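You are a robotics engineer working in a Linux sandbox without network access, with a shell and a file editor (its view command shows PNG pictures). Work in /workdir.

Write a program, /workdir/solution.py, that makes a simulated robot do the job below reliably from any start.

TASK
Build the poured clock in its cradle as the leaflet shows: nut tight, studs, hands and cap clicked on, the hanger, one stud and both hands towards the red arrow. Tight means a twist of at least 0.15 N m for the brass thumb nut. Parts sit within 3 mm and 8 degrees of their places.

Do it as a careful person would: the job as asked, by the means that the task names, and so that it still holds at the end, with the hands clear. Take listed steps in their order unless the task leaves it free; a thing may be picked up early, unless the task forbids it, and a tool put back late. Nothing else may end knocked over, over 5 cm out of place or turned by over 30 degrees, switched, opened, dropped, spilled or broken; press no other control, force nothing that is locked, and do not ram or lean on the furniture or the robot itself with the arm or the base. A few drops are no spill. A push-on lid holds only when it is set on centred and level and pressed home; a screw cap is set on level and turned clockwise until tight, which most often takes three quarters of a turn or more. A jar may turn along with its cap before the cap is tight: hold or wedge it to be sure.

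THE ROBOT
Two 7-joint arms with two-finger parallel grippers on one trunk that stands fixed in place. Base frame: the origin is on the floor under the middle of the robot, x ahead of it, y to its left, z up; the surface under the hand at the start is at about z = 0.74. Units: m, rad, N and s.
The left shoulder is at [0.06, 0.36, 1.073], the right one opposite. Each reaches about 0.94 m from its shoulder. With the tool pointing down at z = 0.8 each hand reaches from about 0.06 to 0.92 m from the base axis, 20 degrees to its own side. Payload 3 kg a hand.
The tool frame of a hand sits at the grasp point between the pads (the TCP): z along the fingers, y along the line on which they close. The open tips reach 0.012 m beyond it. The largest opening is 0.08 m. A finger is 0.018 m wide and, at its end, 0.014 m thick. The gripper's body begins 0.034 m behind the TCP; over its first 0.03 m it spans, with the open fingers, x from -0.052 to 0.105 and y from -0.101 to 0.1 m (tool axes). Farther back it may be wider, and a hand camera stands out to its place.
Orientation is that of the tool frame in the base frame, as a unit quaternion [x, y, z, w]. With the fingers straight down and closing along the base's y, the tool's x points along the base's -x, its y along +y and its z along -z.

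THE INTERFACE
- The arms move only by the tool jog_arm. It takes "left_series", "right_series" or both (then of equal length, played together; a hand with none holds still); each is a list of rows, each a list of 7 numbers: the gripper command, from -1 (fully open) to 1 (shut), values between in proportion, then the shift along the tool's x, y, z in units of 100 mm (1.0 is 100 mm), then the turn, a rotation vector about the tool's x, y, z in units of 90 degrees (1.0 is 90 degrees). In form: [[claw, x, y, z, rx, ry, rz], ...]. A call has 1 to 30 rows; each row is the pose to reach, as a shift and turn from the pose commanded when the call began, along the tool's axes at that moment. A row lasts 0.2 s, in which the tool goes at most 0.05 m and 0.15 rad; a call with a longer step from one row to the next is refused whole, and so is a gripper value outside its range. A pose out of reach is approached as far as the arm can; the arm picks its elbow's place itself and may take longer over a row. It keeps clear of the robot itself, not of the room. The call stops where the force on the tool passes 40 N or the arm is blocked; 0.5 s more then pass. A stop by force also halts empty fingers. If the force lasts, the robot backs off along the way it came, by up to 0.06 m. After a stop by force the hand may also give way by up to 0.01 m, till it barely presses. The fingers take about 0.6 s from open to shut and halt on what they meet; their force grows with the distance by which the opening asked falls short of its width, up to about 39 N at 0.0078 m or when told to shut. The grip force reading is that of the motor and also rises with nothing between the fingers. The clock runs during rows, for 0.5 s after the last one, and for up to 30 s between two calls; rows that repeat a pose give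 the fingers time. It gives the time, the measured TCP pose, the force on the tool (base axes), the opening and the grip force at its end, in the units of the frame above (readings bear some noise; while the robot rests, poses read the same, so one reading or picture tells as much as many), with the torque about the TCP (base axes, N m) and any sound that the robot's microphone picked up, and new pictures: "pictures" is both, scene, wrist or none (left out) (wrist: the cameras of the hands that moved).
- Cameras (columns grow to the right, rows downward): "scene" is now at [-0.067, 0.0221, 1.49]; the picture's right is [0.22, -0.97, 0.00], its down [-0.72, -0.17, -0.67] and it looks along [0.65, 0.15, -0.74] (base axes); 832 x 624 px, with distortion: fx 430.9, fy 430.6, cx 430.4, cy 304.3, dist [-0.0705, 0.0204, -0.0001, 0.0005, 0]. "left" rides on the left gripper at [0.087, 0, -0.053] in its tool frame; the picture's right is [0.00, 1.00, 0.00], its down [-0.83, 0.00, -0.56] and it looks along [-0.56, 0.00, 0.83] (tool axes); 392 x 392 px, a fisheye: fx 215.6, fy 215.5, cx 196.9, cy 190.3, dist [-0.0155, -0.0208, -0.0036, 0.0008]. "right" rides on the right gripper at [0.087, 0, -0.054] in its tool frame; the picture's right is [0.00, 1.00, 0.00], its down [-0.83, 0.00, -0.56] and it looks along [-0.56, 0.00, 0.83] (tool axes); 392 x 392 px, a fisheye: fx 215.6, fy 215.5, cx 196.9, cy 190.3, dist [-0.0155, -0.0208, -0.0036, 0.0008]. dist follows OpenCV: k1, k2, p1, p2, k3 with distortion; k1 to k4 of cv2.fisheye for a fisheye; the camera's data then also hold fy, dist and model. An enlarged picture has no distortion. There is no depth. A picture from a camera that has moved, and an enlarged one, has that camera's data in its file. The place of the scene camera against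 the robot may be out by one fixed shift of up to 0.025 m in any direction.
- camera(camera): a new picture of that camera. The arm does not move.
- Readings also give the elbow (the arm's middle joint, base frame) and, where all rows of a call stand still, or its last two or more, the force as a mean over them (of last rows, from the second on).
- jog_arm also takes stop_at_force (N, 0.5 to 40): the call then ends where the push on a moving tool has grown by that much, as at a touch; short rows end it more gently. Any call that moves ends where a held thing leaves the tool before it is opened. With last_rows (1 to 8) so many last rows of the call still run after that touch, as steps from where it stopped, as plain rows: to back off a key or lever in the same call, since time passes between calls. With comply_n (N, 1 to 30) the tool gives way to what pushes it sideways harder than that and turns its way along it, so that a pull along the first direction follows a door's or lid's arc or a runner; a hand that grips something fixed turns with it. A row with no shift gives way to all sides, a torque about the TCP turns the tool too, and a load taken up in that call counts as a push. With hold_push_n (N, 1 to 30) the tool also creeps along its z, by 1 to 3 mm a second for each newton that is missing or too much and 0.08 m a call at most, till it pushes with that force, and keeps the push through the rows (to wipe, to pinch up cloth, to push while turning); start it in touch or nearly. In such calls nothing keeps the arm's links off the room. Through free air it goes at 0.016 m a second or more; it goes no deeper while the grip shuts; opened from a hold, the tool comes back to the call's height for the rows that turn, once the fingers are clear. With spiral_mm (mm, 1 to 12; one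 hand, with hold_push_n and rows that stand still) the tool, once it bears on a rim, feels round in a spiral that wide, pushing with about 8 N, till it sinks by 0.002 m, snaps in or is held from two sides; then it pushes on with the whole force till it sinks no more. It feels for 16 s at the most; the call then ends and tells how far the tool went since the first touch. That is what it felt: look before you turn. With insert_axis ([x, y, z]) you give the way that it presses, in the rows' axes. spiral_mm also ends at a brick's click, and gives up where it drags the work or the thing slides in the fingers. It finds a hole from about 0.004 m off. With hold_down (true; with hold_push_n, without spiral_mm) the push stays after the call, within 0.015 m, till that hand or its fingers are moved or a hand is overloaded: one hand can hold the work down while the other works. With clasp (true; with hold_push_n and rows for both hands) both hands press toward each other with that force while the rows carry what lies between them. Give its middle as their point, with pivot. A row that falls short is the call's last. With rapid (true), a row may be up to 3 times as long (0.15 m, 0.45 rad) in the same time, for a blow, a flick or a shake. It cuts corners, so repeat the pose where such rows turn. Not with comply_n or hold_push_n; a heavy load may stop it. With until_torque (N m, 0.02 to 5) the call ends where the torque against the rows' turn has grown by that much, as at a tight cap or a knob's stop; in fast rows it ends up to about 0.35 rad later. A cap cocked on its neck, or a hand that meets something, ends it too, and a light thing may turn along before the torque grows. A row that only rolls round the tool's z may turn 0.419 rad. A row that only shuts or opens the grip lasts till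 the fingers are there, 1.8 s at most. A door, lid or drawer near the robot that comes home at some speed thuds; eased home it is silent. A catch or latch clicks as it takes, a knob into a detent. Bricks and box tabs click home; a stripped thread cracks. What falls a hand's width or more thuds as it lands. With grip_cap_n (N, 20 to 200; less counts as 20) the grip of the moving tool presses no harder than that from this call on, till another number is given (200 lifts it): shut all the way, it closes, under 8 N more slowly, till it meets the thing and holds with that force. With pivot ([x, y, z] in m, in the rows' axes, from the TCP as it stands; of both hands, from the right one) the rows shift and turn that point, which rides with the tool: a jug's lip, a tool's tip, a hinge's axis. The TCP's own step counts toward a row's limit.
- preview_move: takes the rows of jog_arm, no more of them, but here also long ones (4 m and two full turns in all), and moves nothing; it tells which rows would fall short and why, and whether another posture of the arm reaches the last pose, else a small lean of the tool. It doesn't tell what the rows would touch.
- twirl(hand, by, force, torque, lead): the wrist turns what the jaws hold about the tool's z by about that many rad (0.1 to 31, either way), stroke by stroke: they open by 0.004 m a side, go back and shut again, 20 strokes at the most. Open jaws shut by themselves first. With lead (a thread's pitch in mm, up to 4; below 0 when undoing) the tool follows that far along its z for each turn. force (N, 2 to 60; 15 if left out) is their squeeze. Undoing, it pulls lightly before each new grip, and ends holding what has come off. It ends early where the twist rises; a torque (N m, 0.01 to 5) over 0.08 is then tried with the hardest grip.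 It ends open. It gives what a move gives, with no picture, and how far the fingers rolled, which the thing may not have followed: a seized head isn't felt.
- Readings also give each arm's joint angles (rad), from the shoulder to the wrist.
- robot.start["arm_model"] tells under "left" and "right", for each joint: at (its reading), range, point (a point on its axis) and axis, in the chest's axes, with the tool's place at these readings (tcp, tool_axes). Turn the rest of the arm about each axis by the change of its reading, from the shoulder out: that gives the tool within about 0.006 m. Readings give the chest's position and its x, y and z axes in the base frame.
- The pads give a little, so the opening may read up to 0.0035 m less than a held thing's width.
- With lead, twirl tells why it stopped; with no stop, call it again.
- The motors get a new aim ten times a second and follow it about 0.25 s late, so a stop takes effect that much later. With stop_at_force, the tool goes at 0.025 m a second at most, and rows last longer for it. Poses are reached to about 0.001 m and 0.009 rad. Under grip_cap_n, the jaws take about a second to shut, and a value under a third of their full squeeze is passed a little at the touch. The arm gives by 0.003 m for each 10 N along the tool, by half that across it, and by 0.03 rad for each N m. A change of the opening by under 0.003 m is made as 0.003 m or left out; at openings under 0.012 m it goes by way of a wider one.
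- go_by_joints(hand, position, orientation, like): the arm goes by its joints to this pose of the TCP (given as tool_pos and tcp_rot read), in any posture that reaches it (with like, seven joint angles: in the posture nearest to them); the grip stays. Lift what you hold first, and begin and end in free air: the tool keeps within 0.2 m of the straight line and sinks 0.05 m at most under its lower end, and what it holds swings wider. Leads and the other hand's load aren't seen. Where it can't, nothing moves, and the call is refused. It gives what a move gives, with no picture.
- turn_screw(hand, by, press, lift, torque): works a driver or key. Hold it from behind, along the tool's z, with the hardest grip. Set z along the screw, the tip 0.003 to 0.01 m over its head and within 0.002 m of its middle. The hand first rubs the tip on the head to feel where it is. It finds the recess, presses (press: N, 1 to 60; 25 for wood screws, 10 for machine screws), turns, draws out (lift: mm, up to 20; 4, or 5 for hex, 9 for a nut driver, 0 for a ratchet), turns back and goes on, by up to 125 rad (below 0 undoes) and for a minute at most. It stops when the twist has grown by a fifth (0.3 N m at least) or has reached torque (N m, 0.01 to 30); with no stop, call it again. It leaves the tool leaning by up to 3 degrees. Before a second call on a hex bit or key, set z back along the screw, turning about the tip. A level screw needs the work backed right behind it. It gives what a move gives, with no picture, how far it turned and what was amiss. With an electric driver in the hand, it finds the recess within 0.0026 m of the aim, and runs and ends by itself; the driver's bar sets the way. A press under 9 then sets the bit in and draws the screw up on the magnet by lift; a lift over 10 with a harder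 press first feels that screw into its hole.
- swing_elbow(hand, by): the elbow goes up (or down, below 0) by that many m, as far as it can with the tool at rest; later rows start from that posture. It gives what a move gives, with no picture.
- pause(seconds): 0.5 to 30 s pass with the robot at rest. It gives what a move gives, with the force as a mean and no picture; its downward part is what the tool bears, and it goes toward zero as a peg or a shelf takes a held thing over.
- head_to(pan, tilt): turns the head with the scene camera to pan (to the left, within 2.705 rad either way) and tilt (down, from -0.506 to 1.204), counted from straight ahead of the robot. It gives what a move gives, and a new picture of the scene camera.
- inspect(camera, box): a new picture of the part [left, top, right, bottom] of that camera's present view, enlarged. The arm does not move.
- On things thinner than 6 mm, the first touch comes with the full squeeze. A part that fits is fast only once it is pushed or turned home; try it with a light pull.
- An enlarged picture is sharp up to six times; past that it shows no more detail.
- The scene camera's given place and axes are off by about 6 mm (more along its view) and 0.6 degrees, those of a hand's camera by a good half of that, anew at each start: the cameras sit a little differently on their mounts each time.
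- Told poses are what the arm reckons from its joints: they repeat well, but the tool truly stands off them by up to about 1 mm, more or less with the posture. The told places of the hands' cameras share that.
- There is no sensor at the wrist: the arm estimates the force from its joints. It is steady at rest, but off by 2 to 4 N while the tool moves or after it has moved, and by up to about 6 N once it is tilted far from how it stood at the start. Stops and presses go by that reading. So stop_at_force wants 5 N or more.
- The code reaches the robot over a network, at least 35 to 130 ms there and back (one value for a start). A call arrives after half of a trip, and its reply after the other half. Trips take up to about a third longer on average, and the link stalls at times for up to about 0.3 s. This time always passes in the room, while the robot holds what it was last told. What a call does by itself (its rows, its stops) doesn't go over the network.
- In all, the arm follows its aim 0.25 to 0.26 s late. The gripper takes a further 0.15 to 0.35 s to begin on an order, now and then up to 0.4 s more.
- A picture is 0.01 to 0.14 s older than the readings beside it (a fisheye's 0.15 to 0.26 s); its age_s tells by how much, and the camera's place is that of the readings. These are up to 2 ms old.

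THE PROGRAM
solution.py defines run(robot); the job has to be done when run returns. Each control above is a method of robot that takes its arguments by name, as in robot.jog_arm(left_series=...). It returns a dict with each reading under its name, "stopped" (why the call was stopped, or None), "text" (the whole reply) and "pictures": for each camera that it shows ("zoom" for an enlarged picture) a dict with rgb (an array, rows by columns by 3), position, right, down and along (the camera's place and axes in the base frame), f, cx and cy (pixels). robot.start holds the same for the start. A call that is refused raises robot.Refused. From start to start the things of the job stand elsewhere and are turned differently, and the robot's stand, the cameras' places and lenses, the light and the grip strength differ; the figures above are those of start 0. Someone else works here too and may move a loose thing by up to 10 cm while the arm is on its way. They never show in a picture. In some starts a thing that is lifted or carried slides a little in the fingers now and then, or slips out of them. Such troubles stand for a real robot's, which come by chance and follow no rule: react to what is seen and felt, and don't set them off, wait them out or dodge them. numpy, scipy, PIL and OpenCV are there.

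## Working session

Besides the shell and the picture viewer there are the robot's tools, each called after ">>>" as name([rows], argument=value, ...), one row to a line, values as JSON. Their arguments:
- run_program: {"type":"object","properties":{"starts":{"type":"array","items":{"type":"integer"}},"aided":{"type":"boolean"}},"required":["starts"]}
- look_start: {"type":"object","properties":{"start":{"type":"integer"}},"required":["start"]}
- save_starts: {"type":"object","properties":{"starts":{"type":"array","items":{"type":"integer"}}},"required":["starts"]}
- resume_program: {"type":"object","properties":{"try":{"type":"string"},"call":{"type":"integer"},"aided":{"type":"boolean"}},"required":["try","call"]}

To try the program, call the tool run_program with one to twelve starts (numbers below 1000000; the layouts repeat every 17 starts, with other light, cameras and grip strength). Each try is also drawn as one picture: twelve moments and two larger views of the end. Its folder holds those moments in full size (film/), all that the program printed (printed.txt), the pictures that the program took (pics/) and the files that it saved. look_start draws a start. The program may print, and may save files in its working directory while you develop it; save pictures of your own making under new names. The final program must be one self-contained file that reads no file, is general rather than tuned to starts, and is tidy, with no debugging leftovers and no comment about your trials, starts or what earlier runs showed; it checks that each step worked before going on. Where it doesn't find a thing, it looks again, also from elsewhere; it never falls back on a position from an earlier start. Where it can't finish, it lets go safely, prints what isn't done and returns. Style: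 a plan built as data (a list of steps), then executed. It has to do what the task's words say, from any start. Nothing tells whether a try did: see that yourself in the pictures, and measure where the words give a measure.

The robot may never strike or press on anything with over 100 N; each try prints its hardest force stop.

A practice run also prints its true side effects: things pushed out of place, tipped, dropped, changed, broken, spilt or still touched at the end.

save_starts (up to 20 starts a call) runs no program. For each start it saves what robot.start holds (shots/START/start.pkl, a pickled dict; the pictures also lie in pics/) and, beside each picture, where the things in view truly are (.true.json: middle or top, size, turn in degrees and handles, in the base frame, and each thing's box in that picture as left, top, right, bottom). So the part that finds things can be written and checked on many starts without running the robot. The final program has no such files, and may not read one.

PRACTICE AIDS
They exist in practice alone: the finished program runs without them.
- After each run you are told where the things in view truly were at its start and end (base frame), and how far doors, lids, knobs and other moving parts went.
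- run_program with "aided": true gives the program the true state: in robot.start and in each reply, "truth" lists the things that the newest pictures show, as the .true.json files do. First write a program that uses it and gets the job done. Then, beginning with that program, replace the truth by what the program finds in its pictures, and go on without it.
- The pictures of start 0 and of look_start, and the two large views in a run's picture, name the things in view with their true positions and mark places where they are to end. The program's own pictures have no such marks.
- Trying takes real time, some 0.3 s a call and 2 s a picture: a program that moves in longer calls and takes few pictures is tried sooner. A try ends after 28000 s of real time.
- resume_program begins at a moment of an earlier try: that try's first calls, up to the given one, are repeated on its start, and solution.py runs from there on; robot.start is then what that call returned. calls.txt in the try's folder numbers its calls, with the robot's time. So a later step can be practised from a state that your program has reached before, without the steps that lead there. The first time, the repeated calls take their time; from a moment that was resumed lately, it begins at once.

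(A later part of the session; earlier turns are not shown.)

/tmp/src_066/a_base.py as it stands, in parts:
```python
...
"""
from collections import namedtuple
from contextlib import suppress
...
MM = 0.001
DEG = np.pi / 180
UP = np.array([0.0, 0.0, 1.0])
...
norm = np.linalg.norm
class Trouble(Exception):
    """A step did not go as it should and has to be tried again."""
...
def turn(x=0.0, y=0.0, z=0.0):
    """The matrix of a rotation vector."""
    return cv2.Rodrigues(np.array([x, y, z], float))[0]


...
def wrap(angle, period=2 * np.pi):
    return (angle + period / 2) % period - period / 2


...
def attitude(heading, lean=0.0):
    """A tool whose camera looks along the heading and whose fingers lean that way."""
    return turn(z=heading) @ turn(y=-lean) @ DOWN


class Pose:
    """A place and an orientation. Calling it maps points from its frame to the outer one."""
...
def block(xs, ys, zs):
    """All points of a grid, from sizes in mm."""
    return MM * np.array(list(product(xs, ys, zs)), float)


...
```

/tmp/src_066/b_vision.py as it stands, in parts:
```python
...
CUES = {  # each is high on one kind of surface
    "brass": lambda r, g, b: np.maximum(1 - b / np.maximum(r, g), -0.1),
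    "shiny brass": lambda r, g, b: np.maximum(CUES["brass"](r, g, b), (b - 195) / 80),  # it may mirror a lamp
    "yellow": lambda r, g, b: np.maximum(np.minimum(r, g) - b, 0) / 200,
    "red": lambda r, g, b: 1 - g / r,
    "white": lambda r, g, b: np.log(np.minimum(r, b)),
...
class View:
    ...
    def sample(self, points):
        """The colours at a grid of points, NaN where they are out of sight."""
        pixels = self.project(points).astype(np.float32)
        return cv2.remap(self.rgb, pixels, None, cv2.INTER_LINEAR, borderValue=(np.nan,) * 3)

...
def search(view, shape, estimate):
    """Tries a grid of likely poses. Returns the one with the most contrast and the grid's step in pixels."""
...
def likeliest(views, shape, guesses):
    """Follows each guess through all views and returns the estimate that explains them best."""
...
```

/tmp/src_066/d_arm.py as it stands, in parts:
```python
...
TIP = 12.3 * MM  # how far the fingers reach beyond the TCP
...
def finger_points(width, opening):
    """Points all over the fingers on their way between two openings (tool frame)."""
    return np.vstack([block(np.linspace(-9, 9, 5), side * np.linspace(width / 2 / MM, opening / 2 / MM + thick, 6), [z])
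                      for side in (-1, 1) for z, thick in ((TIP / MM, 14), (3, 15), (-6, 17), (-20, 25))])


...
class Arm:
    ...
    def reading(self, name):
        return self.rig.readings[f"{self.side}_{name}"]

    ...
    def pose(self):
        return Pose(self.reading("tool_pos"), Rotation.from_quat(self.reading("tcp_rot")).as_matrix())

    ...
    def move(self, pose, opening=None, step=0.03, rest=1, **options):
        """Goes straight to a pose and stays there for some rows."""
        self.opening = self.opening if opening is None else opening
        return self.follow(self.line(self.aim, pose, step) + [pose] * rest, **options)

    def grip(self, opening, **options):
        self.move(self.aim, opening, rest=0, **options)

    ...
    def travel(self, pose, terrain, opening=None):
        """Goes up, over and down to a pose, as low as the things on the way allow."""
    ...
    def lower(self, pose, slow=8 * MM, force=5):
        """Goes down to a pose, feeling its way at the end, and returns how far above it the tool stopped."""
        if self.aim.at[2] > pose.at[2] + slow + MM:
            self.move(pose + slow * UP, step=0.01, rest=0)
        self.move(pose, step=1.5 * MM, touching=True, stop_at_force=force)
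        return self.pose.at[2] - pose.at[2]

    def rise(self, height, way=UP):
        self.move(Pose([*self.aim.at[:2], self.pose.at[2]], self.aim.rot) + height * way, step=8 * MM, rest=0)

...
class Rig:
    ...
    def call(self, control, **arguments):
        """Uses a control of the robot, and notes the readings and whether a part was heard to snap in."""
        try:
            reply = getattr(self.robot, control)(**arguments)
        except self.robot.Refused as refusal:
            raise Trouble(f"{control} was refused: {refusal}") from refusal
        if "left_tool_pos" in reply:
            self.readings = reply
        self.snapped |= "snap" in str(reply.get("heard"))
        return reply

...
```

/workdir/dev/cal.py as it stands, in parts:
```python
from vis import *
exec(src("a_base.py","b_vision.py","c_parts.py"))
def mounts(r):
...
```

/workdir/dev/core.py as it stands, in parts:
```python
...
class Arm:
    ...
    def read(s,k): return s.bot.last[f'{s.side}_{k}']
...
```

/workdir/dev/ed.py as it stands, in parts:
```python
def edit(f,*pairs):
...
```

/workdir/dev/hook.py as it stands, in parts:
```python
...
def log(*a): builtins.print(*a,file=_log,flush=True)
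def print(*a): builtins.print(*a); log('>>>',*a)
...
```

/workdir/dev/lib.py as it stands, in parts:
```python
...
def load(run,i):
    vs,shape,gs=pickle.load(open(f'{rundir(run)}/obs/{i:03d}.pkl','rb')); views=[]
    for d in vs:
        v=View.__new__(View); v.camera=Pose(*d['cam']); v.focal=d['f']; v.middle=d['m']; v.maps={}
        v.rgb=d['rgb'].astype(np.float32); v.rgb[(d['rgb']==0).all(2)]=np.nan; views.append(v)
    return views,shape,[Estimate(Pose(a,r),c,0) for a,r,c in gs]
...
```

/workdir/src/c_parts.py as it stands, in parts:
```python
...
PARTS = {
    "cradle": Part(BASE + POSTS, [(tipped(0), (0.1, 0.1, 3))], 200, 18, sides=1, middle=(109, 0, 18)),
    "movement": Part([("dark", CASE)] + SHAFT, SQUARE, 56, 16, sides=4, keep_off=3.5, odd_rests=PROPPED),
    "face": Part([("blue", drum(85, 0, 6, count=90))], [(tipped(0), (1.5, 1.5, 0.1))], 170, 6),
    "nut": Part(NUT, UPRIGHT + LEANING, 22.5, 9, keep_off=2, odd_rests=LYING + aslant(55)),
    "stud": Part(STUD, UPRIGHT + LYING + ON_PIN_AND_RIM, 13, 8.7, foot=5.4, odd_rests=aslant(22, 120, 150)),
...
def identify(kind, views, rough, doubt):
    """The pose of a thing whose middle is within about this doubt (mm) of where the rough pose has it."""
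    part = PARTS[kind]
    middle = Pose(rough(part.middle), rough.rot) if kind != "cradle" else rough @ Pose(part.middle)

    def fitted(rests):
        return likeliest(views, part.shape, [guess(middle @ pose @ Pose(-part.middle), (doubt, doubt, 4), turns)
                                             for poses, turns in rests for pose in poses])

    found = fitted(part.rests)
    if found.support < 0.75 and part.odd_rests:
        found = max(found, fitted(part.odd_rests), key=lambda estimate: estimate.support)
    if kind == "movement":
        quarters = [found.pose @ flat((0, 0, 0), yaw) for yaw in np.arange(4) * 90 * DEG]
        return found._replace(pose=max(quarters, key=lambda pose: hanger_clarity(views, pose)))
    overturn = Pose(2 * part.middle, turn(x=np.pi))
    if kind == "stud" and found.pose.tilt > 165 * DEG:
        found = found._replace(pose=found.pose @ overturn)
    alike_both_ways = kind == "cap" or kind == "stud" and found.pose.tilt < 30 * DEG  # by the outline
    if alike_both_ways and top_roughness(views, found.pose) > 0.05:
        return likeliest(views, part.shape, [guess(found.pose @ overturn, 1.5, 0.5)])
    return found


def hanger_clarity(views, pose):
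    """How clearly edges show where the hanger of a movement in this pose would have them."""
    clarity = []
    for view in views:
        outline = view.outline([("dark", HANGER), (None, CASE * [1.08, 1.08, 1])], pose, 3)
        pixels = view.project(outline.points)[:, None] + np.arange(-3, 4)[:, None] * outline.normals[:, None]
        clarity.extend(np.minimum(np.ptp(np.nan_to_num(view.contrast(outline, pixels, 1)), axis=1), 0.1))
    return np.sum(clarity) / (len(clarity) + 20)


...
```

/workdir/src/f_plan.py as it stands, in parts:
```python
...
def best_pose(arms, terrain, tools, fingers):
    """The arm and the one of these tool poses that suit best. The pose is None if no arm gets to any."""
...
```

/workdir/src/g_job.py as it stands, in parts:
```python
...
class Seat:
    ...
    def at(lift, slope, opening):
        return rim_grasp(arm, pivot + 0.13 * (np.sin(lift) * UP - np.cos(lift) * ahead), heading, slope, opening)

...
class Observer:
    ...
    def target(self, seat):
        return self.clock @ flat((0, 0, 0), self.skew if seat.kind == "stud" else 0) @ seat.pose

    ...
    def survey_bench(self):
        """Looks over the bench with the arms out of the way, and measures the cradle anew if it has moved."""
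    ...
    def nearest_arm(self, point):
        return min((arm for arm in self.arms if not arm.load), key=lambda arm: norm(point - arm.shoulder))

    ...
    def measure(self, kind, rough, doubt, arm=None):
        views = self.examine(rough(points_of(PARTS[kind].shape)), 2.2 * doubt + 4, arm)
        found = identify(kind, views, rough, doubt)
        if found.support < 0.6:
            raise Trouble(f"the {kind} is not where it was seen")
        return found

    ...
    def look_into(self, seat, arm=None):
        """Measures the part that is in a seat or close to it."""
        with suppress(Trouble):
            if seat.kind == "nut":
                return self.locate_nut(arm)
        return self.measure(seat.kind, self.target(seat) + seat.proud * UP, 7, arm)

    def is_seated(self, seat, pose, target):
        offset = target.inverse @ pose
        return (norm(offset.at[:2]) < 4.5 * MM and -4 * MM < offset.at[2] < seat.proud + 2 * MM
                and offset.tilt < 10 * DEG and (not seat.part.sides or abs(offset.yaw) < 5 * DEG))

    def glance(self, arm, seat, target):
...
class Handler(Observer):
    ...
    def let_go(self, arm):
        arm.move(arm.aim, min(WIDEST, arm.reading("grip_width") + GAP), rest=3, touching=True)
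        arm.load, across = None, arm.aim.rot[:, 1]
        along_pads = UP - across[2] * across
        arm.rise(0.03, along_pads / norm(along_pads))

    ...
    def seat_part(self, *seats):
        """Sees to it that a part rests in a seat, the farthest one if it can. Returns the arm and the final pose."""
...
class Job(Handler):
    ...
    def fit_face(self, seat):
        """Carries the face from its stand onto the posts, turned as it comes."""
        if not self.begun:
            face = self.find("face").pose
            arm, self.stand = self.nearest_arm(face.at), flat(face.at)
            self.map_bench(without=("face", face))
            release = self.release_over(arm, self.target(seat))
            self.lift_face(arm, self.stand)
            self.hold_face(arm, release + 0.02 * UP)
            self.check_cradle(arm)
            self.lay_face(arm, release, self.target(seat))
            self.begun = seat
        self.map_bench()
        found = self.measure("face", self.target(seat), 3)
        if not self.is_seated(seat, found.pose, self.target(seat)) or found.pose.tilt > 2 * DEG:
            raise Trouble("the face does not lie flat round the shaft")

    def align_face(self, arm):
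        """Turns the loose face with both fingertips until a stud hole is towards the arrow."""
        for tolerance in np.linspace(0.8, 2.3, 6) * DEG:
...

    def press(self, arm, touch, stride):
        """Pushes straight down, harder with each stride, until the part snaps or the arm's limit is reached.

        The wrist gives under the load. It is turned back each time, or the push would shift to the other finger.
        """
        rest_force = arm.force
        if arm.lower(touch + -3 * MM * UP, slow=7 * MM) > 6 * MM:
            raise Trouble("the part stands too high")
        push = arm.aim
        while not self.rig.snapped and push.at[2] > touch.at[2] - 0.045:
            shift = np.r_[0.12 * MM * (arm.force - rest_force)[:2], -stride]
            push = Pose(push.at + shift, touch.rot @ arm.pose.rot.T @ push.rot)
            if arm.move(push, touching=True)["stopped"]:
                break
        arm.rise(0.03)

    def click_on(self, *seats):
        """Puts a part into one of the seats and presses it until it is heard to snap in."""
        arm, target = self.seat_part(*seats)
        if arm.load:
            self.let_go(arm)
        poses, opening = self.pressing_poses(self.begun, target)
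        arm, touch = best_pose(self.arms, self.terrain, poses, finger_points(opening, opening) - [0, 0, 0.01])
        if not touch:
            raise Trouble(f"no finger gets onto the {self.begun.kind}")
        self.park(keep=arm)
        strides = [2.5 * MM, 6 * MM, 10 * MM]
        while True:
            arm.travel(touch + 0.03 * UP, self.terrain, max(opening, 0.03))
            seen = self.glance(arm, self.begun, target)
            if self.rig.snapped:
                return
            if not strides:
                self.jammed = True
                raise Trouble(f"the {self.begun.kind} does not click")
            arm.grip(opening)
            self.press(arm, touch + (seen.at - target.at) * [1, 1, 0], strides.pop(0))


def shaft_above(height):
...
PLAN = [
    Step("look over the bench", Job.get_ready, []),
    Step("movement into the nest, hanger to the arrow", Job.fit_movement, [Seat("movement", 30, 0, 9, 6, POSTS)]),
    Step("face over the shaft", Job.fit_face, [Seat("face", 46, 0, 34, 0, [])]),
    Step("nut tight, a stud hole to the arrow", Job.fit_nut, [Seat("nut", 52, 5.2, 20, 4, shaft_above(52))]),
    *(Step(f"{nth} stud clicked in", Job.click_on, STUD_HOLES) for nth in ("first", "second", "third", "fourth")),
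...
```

```bash
cd /workdir/dev; cat > t47.py <<'E'
import re,glob,numpy as np
rows=[]
for d in sorted(glob.glob('/workdir/runs/0[5-7]*')):
    try: s=open(d+'/log.txt').read()
    except: continue
    for st in (8,9):
        m=re.search(rf'=== step {st} .*?(?==== )',s,re.S)
        if not m or '>>>' in m.group(0).replace('>>> The','') and '282' not in d: continue
        L=m.group(0).split('>>>')[0].split('\n')
        g=[float(re.search(r'yaw (\S+)',l).group(1)) for l in L if 'spot<glance' in l]
        t=[float(re.search(r'yaw (\S+)',l).group(1)) for l in L if 'spot<sight' in l]
        P=[l for l in L if re.search(r's (lower<press|press<)',l)]
        if len(g)!=2 or len(P)<3: continue
        def pos(l): return np.array(re.search(r'\[(.*?)\]',l).group(1).split(),float)
        def F(l): return np.array(re.search(r'F\[(.*?)\]',l).group(1).split(),float)
        hd=[float(re.search(r'hd (\S+)',l).group(1)) for l in P]; ln=float(re.search(r'ln (\S+)',P[0]).group(1))
        w=lambda a:(a+180)%360-180
        Fm=max((F(l) for l in P),key=lambda f:f[2])
        rows.append((d[14:],st,w(g[0]-t[-1]),w(g[1]-g[0]),w(g[1]-t[-1]),P[0].split()[3],hd[0],ln,w(hd[0]-t[-1]),pos(P[-1])-pos(P[1]),Fm,len(P)))
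for st in (8,9):
    A=np.array([r[2:5] for r in rows if r[1]==st]); print(st,len(A),'before/change/after mean',A.mean(0).round(2),'sd',A.std(0).round(2),'max',abs(A).max(0).round(1))
for r in sorted(rows,key=lambda r:-abs(r[4]))[:16]: print(*[np.round(x,1) if not isinstance(x,str) else x for x in r])
for side in 'lr':
    A=np.array([r[3] for r in rows if r[5]==side]); print(side,len(A),A.mean().round(2),A.std().round(2))
for lo,hi in((0,5),(5,15),(15,30)):
    A=np.array([r[3] for r in rows if lo<=abs(r[7])<hi]); print('lean',lo,len(A),A.mean().round(2),A.std().round(2))
E
python3 -W ignore t47.py; sed -n '/^393 /,/obs91/p' ../runs/071_start282/log.txt | sed 's/  */ /g; s/ J\[.*//' | cut -c1-130; grep calibrate ../runs/071_start286/log.txt
```

```text
8 69 before/change/after mean [ 0.49 -0.22  0.27] sd [1.34 1.05 1.48] max [4.2 3.8 5.2]
9 65 before/change/after mean [ 0.39 -0.41 -0.02] sd [2.04 1.53 1.96] max [7.5 5.4 7.6]
071_start289 9 -2.2 -5.4 -7.6 l -15.0 0.0 170.3 [ 0.3 -0.6 -1.6] [-2.  2. 10.] 5
071_start282 9 7.5 -1.7 5.8 r 45.0 -0.0 -33.7 [ 0.2 -0.3 -1.1] [-5. -5. 21.] 6
071_start282 8 -1.4 -3.8 -5.2 l -30.0 0.0 -114.3 [ 0.2  0.  -1.1] [-6.  4. 17.] 5
059_start212 8 -2.1 -2.4 -4.5 l -15.0 -0.0 -90.9 [ 0.1  0.  -1.3] [-3.  3.  9.] 5
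071_start280 9 -1.9 -1.7 -3.6 l -15.0 0.0 -94.1 [ 1.2 -0.1 -1.3] [-6.  1. 17.] 6
065_start252 8 3.8 -0.4 3.4 r 30.0 -0.0 -139.2 [ 0.8  0.6 -1.4] [-6. -4. 24.] 8
071_start284 9 0.1 -3.2 -3.1 l -30.0 0.0 -30.8 [ 0.8  0.  -1.5] [-3.  4. 23.] 8
065_start250 9 4.6 -1.6 3.0 l -30.0 0.0 -27.8 [ 0.9 -0.2 -1.3] [-5.  6. 25.] 7
071_start287 9 -3.7 0.7 -3.0 r 30.0 0.0 139.6 [-0.1 -0.2 -1.4] [-2. -1. 18.] 6
071_start289 8 1.9 1.1 3.0 l 30.0 -0.0 -142.1 [ 0.7 -0.4 -1.6] [-6.  1. 21.] 7
064_start238 8 2.6 0.3 2.9 l -15.0 0.0 173.1 [ 0.6  0.  -1.6] [-4.  2. 18.] 6
065_start255 9 -0.4 3.2 2.8 l -15.0 -0.0 172.0 [ 0.6  0.1 -1.4] [-2. -0. 12.] 5
066_start261 9 0.8 -3.6 -2.8 r 30.0 0.0 -151.2 [ 0.3  0.2 -1.2] [-4. -0. 16.] 5
056_start216 9 -3.3 0.7 -2.6 r 30.0 0.0 29.2 [ 0.2  0.  -1.2] [-3.  1. 13.] 5
068_start303 9 1.2 1.4 2.6 r 30.0 0.0 -140.0 [ 0.6  0.5 -1.2] [-3.  0. 14.] 5
066_start259 9 2.0 0.5 2.5 r 30.0 -0.0 -162.6 [ 0.5  0.5 -1.4] [-4. -2. 17.] 7
l 62 -0.6 1.42
r 72 -0.07 1.16
lean 0 134 -0.31 1.31
lean 5 0 nan nan
lean 15 0 nan nan
393 914s lower<press l [636.8 106.2 824.7] hd -30 ln 0 rl -0 F[0. 1. 1.] w10.6 
394 915s lower<press l [637.3 106.4 820.6] hd -30 ln -0 rl 0 F[-1. 1. 4.] w10.6 
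395 916s press<click_on l [637.5 106.3 820.5] hd -30 ln 0 rl -0 F[-2. 1. 10.] w10.6 
396 917s press<click_on l [637.5 106.2 820.4] hd -30 ln -0 rl 0 F[-3. 2. 14.] w10.6 
397 918s press<click_on l [637.5 106.4 819.5] hd -30 ln -0 rl 0 F[-6. 4. 17.] w10.6 snap
398 920s rise<press l [635.8 106.3 849.8] hd -30 ln 0 rl -0 F[-0. 0. -2.] w10.6 
399 921s travel<click_on l [635.9 106.3 849.6] hd -30 ln 0 rl -0 F[-0. 0. -2.] w10.6
400 923s travel<click_on l [636.7 106.2 851.3] hd -30 ln 0 rl -0 F[-0. 0. -2.] w30.4
 obs91 spot<glance s0.89 [635.8 106.6 803.4] yaw 79.1 tilt 0.7 d[-0.4 -0.1 -0.6] || nut[636, 106, 796]y8t0 movement[637, 115, 794]
   obs0 calibrate<get_ready s0.75 [2.3 3.2 2.4] yaw 0.0 tilt 0.1 d[2.3 3.2 2.4]
   obs1 calibrate<get_ready s0.76 [ 4.9 -3.9  1.9] yaw -0.0 tilt 0.0 d[ 4.9 -3.9  1.9]
```

```bash
cd /workdir; cat > dev/x_turn.py <<'E'
def test(self, seat):
    self.begun = seat; self.survey_bench(); target = self.target(seat)
    for k in range(2):
        seen = self.look_into(seat).pose; arm = self.nearest_arm(seen.at)
        err = wrap(target.yaw - seen.yaw); log('ERR', err/DEG)
        if k == 1: break
        tools = [Pose(seen.at + (TIP + 0.3*MM) * UP, attitude(seen.yaw + h)) for h in (0, np.pi)]
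        arm, tool = best_pose([arm], self.terrain, tools, finger_points(0.016, 0.026) - [0, 0, 0.015])
        arm.travel(tool + 0.025 * UP, self.terrain, 0.026)
        arm.lower(tool); arm.grip(0, touching=True); log('M', arm.reading('moment'))
        for share in (0.33, 0.66, 1):
            arm.move(Pose(tool.at, turn(z=err*share) @ tool.rot), touching=True, rest=2); log('M', arm.reading('moment'), arm.pose.yaw/DEG)
        self.let_go(arm)
PLAN[8] = PLAN[8]._replace(action=test)
E
EXTRA=dev/x_turn.py dev/mk 8 1 071_start282 8
```

```text
=== step 8 at call 357 real 888s: yellow hand clicked on, to the arrow
```

>>> resume_program(try="071_start282", call=400, aided=true)

```text
start 282: the program ran to its end; ended at 978 s after 29 calls; force stops 0; side effects: none; picture: runs/072_start282/film.png
truly, at the start (base frame, m): clock cradle middle [0.638, 0.122, 0.763], turned -5.0 degrees; black clock movement middle [0.562, 0.411, 0.77], turned 97.0 degrees; poured clock face middle [0.781, 0.493, 0.782], turned -91.0 degrees; brass thumb nut middle [0.529, -0.141, 0.753], turned -79.0 degrees; brass hour stud middle [0.62, -0.19, 0.756], turned -174.0 degrees; brass hour stud middle [0.7, -0.062, 0.756], turned -64.0 degrees; brass hour stud middle [0.745, -0.128, 0.756], turned 147.0 degrees; brass hour stud middle [0.841, -0.243, 0.747], turned -142.0 degrees; short yellow hand middle [0.64, -0.085, 0.759], turned -90.0 degrees; long white hand middle [0.649, -0.145, 0.759], turned -90.0 degrees; red centre cap middle [0.712, -0.209, 0.753], turned -26.0 degrees; clock hand board middle [0.678, -0.15, 0.749], turned -90.0 degrees; clock face board middle [0.731, 0.494, 0.759], turned -91.0 degrees
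truly, at the end (base frame, m): clock cradle middle [0.638, 0.121, 0.763], turned -5.0 degrees; black clock movement middle [0.637, 0.116, 0.794], turned -4.0 degrees; poured clock face middle [0.636, 0.107, 0.789], turned -93.0 degrees; brass thumb nut middle [0.637, 0.107, 0.796], turned -80.0 degrees; brass hour stud middle [0.707, 0.103, 0.794], turned -149.0 degrees; brass hour stud middle [0.64, 0.177, 0.794], turned -53.0 degrees; brass hour stud middle [0.632, 0.036, 0.794], turned 174.0 degrees; brass hour stud middle [0.565, 0.111, 0.794], turned 8.0 degrees; short yellow hand middle [0.64, 0.124, 0.805], turned -10.0 degrees; long white hand middle [0.649, -0.145, 0.759], turned -90.0 degrees; red centre cap middle [0.712, -0.209, 0.753], turned -26.0 degrees
The clock is built.
```

```bash
cd /workdir; W=170 dev/lg 072_start282 8 8 | head -30
```

```text
=== step 8 at call 357 real 889s: yellow hand clicked on, to the arrow
 survey cra:[619 109] fac:[643 108] stu:[702 99],[637 177],[624 36],[560 112] yel:[638 104] whi:[623 -146] cap:[711 -210]
 obs0 fitted<identify s0.87 [636.1 106.4 803.2] y79.1 t0.4 d[1.2 0.1 -1.6] || nut[636, 106, 796]y8t0 movement[637, 115, 794]y84t0
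ERR 5.225910910081719
370 950s lower<test l [636,105.9 823.5] hd -101 ln 0 rl 0 F[0,0,1] w25.9 
371 952s lower<test l [636.4 106,816.2] hd -101 ln 0 rl 0 F[0,0,1] w25.9 
M [0.05, 0.02, 0.13]
373 954s test l [636.5 106.4 816.1] hd -99 ln 0 rl 0 F[0,-1,0] w14.7 
M [0.0, 0.02, 0.11] 80.59366039968252
374 955s test l [636.6 106.5 815.9] hd -98 ln 0 rl 0 F[0,1,0] w14.7 
M [0.03, 0.02, 0.07] 82.45787129925029
375 957s test l [636.6 106.5 815.9] hd -96 ln 0 rl 0 F[-1,0,0] w14.7 
M [0.02, 0.05, 0.04] 84.32361396494098
 obs2 fitted<identify s0.86 [636.1 106.5 803.3] y80.9 t0.5 d[1.1 0.2 -1.5] || nut[637, 107, 796]y10t0 movement[637, 116, 794]y86t0
ERR 3.393519144448722
>>> The clock is built.
=== end at call 386 real 934s
```

```bash
cd /workdir/dev; python3 - <<'E'
from ed import edit
edit('c_parts.py',
("""    if kind == "movement":
        quarters""","""    if kind == "white hand" and yellow_share(views, found.pose) > 0.2:  # their outlines are much alike
        return found._replace(support=0.0)
    if kind == "movement":
        quarters"""),
("""def hanger_clarity(views, pose):""","""def yellow_share(views, pose):
    \"\"\"How much of the blade of the long hand in this pose looks yellow, in the view that shows the least.\"\"\"
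    blade = pose(block(range(10, 55), [0], [2]))[None]
    return min(np.mean(CUES["brass"](*cv2.split(view.sample(blade))) > 0.55) for view in views)


def hanger_clarity(views, pose):"""))
edit('g_job.py',
("""        found = identify(kind, views, rough, doubt)
        if found.support < 0.6:
""","""        found = identify(kind, views, rough, doubt)
        studs = [self.target(seat).at for seat in self.fitted if seat.kind == "stud"]
        if found.support < 0.6 or any(norm(found.pose(PARTS[kind].middle) - stud) < 8 * MM for stud in studs):
"""),
("""        offset = target.inverse @ pose
        return (norm(offset.at[:2]) < 4.5 * MM and -4 * MM < offset.at[2] < seat.proud + 2 * MM
                and offset.tilt < 10 * DEG and (not seat.part.sides or abs(offset.yaw) < 5 * DEG))
""","""        offset, askew = target.inverse @ pose, (8 if self.rig.snapped else 4) * DEG
        return (norm(offset.at[:2]) < 4.5 * MM and -4 * MM < offset.at[2] < seat.proud + 2 * MM
                and offset.tilt < 10 * DEG and (not seat.part.sides or abs(offset.yaw) < askew))
"""),
("""        found = self.measure("face", self.target(seat), 3)
        if not self.is_seated(seat, found.pose, self.target(seat)) or found.pose.tilt > 2 * DEG:
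            raise Trouble("the face does not lie flat round the shaft")
""","""        found = self.measure("face", self.target(seat), 3)
        shift = (found.pose.at - self.clock.at) * [1, 1, 0]  # little can be real, as long as the face lies flat
        if norm(shift) > 10 * MM or found.pose.tilt > 2 * DEG or found.pose.at[2] > self.target(seat).at[2] + 4 * MM:
            raise Trouble("the face does not lie flat round the shaft")
        self.clock += shift / 2
"""),
("""    def press(self, arm, touch, stride):""","""    def click_on(self""","""    def press(self, arm, touch, stride):
        \"\"\"Pushes down from a touch, harder with each stride, until the part snaps or the arm's limit is reached.

        The wrist gives under the load. It is turned back each time, or the push would shift to one finger.
        \"\"\"
        rest_force = arm.force
        if not arm.load and arm.lower(touch + -3 * MM * UP, slow=7 * MM) > 6 * MM:
            raise Trouble("the part stands too high")
        push = arm.aim
        while not self.rig.snapped and push.at[2] > touch.at[2] - 0.045:
            shift = np.r_[0.12 * MM * (arm.force - rest_force)[:2], -stride]
            push = Pose(push.at + shift, touch.rot @ arm.pose.rot.T @ push.rot)
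            if arm.move(push, touching=True)["stopped"]:
                break
        arm.move(Pose(arm.pose.at, touch.rot), touching=True)

"""),
("""        \"\"\"Puts a part into one of the seats and presses it until it is heard to snap in.\"\"\"
        arm, target = self.seat_part(*seats)
        if arm.load:
            self.let_go(arm)
""","""        \"\"\"Puts a part into one of the seats and presses it until it is heard to snap in.

        A clock hand is first pressed while it is still held, since it may turn a little under a fingertip.
        \"\"\"
        arm, target = self.seat_part(*seats)
        if arm.load:
            if self.begun.part.sides:
                self.press(arm, arm.aim, 2.5 * MM)
            self.let_go(arm)
"""),
("""            self.press(arm, touch + (seen.at - target.at) * [1, 1, 0], strides.pop(0))
""","""            self.press(arm, touch + (seen.at - target.at) * [1, 1, 0], strides.pop(0))
            arm.rise(0.03)
"""))
E
cat > t48.py <<'E'
from lib import *
import re
from multiprocessing import Pool
def one(a):
    d,i,line=a
    try: views,shape,gs=load(d,i)
    except Exception as e: return None
    if len(shape)!=2 or shape[0][0]!='white': return None
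    e=likeliest(views,shape,gs)
    return d,i,round(e.support,2),round(yellow_share(views,e.pose),2)
jobs=[]
for d in sorted(glob.glob('/workdir/runs/0[4-7]*')):
    try: s=open(d+'/log.txt').read()
    except: continue
    m=re.search(r'=== step 9 .*?(?==== )',s,re.S)
    if m: jobs+=[(os.path.basename(d),int(x),'') for x in re.findall(r'obs(\d+) fitted<identify',m.group(0))]
R=[r for r in Pool(4).map(one,jobs) if r]
print(len(R)); print([r for r in R if r[3]>0.0])
E
python3 -W ignore t48.py; cd ..; dev/mk 10 3 071_start282 8
```

```text
94
[('059_start231', 114, np.float64(0.54), np.float64(0.53)), ('059_start231', 116, np.float64(0.57), np.float64(0.44)), ('059_start231', 124, np.float64(0.5), np.float64(0.62))]
=== step 8 at call 357 real 888s: yellow hand clicked on, to the arrow
```

>>> resume_program(try="071_start282", call=357, aided=true)

```text
start 282: the program ran to its end; ended at 1100 s after 151 calls; force stops 0; side effects: none; picture: runs/073_start282/film.png
truly, at the start (base frame, m): clock cradle middle [0.638, 0.122, 0.763], turned -5.0 degrees; black clock movement middle [0.562, 0.411, 0.77], turned 97.0 degrees; poured clock face middle [0.781, 0.493, 0.782], turned -91.0 degrees; brass thumb nut middle [0.529, -0.141, 0.753], turned -79.0 degrees; brass hour stud middle [0.62, -0.19, 0.756], turned -174.0 degrees; brass hour stud middle [0.7, -0.062, 0.756], turned -64.0 degrees; brass hour stud middle [0.745, -0.128, 0.756], turned 147.0 degrees; brass hour stud middle [0.841, -0.243, 0.747], turned -142.0 degrees; short yellow hand middle [0.64, -0.085, 0.759], turned -90.0 degrees; long white hand middle [0.649, -0.145, 0.759], turned -90.0 degrees; red centre cap middle [0.712, -0.209, 0.753], turned -26.0 degrees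; clock hand board middle [0.678, -0.15, 0.749], turned -90.0 degrees; clock face board middle [0.731, 0.494, 0.759], turned -91.0 degrees
truly, at the end (base frame, m): clock cradle middle [0.638, 0.121, 0.763], turned -5.0 degrees; black clock movement middle [0.638, 0.116, 0.794], turned -5.0 degrees; poured clock face middle [0.636, 0.107, 0.789], turned -95.0 degrees; brass thumb nut middle [0.637, 0.107, 0.796], turned -81.0 degrees; brass hour stud middle [0.707, 0.101, 0.794], turned -151.0 degrees; brass hour stud middle [0.642, 0.178, 0.794], turned -55.0 degrees; brass hour stud middle [0.63, 0.037, 0.794], turned 173.0 degrees; brass hour stud middle [0.566, 0.113, 0.794], turned 6.0 degrees; short yellow hand middle [0.639, 0.125, 0.805], turned -6.0 degrees; long white hand middle [0.639, 0.134, 0.811], turned -5.0 degrees; red centre cap middle [0.637, 0.107, 0.818], turned -4.0 degrees
The clock is built.
```

```bash
cd /workdir; sed -n '/=== step 8/,/=== step 10/p' runs/073_start282/log.txt | grep "lower<insert\|press\|glance\|let_go\|>>>\|see_load" | sed 's/  */ /g; s/ J\[.*//' | cut -c1-150
```

```text
 obs4 see_load<spot s0.86 [-0. 0.1 11.6] yaw -179.3 tilt 179.7 d[-0. 0.1 -0.1]
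 obs6 see_load<spot s0.85 [-0.1 0.2 11.6] yaw -179.3 tilt 179.7 d[-0. 0.1 0. ]
383 889s lower<insert r [636.4 107.3 819.6] hd 85 ln -0 rl 0 F[1. 0. 1.] w14.7 stopped in row 10 (right hand): the force on the tool change 
386 893s lower<insert r [635.5 105.1 819.4] hd 85 ln -0 rl 0 F[1. 1. 3.] w14.7 stopped in row 10 (right hand): the force on the tool change 
389 897s lower<insert r [636.2 108.4 829.7] hd 85 ln -0 rl 0 F[1. 1. 1.] w14.7 stopped in row 5 (right hand): the force on the tool changed 
392 901s lower<insert r [637.6 106.9 819.8] hd 85 ln -0 rl 0 F[ 0. -2. 0.] w14.7 stopped in row 11 (right hand): the force on the tool change 
395 906s lower<insert r [634.9 107.1 819.6] hd 85 ln -0 rl 0 F[1. 0. 0.] w14.7 stopped in row 11 (right hand): the force on the tool change 
398 911s lower<insert r [637.5 105.9 819.4] hd 85 ln -0 rl 0 F[ 0. -1. -1.] w14.7 stopped in row 12 (right hand): the force on the tool change 
401 915s lower<insert r [634.8 105.5 819.6] hd 85 ln -0 rl 0 F[2. 0. 2.] w14.7 stopped in row 11 (right hand): the force on the tool change 
404 918s lower<insert r [637.6 107.5 829.6] hd 85 ln -1 rl 0 F[ 1. -3. 2.] w14.7 stopped in row 3 (right hand): the force on the tool changed 
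407 923s lower<insert r [635.6 107.5 819.2] hd 85 ln -0 rl 0 F[ 0. -1. -0.] w14.7 stopped in row 11 (right hand): the force on the tool change 
410 928s lower<insert r [636. 106.5 816.1] hd 85 ln -0 rl 0 F[2. 0. 3.] w14.7 
411 929s press<click_on r [636.2 106.8 816. ] hd 85 ln -1 rl -0 F[-0. -2. 6.] w14.7 
412 930s press<click_on r [636.2 106.9 815.9] hd 85 ln -0 rl 0 F[-1. 1. 11.] w14.7 
413 931s press<click_on r [636.1 107. 815.8] hd 85 ln -0 rl -0 F[-2. -1. 15.] w14.7 
414 932s press<click_on r [636. 106.7 815.1] hd 85 ln -0 rl 0 F[-3. -2. 16.] w14.7 snap
415 933s press<click_on r [635.8 106.2 815. ] hd 85 ln -0 rl 0 F[-0. 1. 1.] w14.7 
416 934s let_go<click_on r [635.8 106.2 815. ] hd 85 ln -0 rl 0 F[-1. 1. 0.] w25.0 
417 936s rise<let_go r [635.5 106.3 845. ] hd 85 ln -0 rl 0 F[ 2. -0. -0.] w25.0 
 obs8 spot<glance s0.88 [635.2 106.9 803.4] yaw 84.6 tilt 0.8 d[-0.5 0.1 -0.7] || nut[636, 106, 796]y9t0 movement[637, 115, 794]y85t0
 obs13 see_load<spot s0.85 [ 0.2 0.1 11.2] yaw 179.7 tilt 179.8 d[-0. 0.1 -0.2]
 obs15 see_load<spot s0.88 [ 0.2 0.2 11.2] yaw 179.7 tilt 179.9 d[-0. 0.1 0. ]
450 1005s lower<insert r [636.2 106.8 820.7] hd 84 ln -0 rl -0 F[ 1. -2. 3.] w14.7 
451 1006s press<click_on r [636.3 107. 820.6] hd 84 ln 0 rl 0 F[-1. -3. 7.] w14.7 
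452 1007s press<click_on r [636.3 106.9 820.5] hd 84 ln -0 rl -0 F[ 0. 0. 10.] w14.7 
453 1008s press<click_on r [636.4 107.1 820.4] hd 84 ln 0 rl 0 F[-3. -5. 15.] w14.7 
454 1009s press<click_on r [636.4 107.2 820.4] hd 84 ln 0 rl -0 F[-4. -4. 17.] w14.7 
455 1010s press<click_on r [636.3 107.1 819.5] hd 84 ln -0 rl -0 F[-0. -4. 19.] w14.7 snap
456 1010s press<click_on r [636.3 107.1 819.8] hd 84 ln 0 rl 0 F[2. 1. 2.] w14.7 pop
457 1012s let_go<click_on r [636.3 107.1 819.8] hd 84 ln 0 rl 0 F[2. 1. 1.] w25.0 snap
458 1013s rise<let_go r [636.2 107. 850. ] hd 84 ln 0 rl 0 F[-0. -0. 0.] w25.0 
 obs17 spot<glance s0.91 [635.2 106.1 809.7] yaw 85.0 tilt 1.0 d[-0.5 -0.2 -0.1] || nut[636, 107, 796]y9t0 movement[637, 116, 794]y85t0
```

```bash
cd /workdir; grep -l " pop" runs/*/log.txt; cat runs/0[5-7]*/log.txt | grep -o " w[0-9.]* .*" | sed 's/ J\[.*//; s/^ w[0-9.]* //; s/stopped in row [0-9]* ([a-z]* hand): the \(force on the tool \(changed\|passed\|change\)\|held thing left the tool;\)//; s/rolled.*//' | sort | uniq -c | sort -rn | head -20; grep -n "pop" runs/073_start282/calls.txt
```

```text
runs/073_start282/log.txt
  41740  
   1491   
    557  snap
    186 the twist at the wrist rose to the torque asked for  
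     40  i 
     29  thud
     18 it has come off its thread and is still held  
      2 stopped in row 10 (right hand): the held thing left the tool thud
      2   snap
      1 the force on the tool passed its limit at 40 N (the readings  
      1 stopped in row 27 (right hand): the held thing left the tool 
      1 stopped in row 26 (right hand): the held thing left the tool 
      1 stopped in row 24 (right hand): the held thing left the tool 
      1 stopped in row 21 (right hand): the held thing left the tool thud
      1 stopped in row 16 (right hand): the held thing left the tool 
      1 stopped in row 15 (right hand): the held thing left the tool thud
      1 stopped in row 14 (right hand): the held thing left the tool 
      1 stopped in row 13 (right hand): the held thing left the tool 
      1 stopped in row 12 (right hand): the held thing left the tool thud
      1 stopped in row 11 (right hand): the held thing left the tool 
```

```bash
cd /workdir/dev; python3 - <<'E'
from ed import edit
edit('d_arm.py',
("""        \"\"\"Uses a control of the robot, and notes the readings and whether a part was heard to snap in.\"\"\"
""","""        \"\"\"Uses a control of the robot, and notes the readings and whether a part was heard to snap in or pop out.\"\"\"
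"""),
("""        self.snapped |= "snap" in str(reply.get("heard"))
""","""        for sound in re.findall("snap|pop", str(reply.get("heard"))):
            self.snapped = sound == "snap"
"""))
edit('a_base.py',("from collections import namedtuple","import re\nfrom collections import namedtuple"))
edit('g_job.py',
("""        arm.move(Pose(arm.pose.at, touch.rot), touching=True)

""","""        arm.move(Pose(arm.pose.at - 1.5 * MM * UP, touch.rot), touching=True)  # eases off, without a pull

"""))
E
cd ..; dev/mk 99; awk 'length>120' src/*.py
```

```text
(no output)
```

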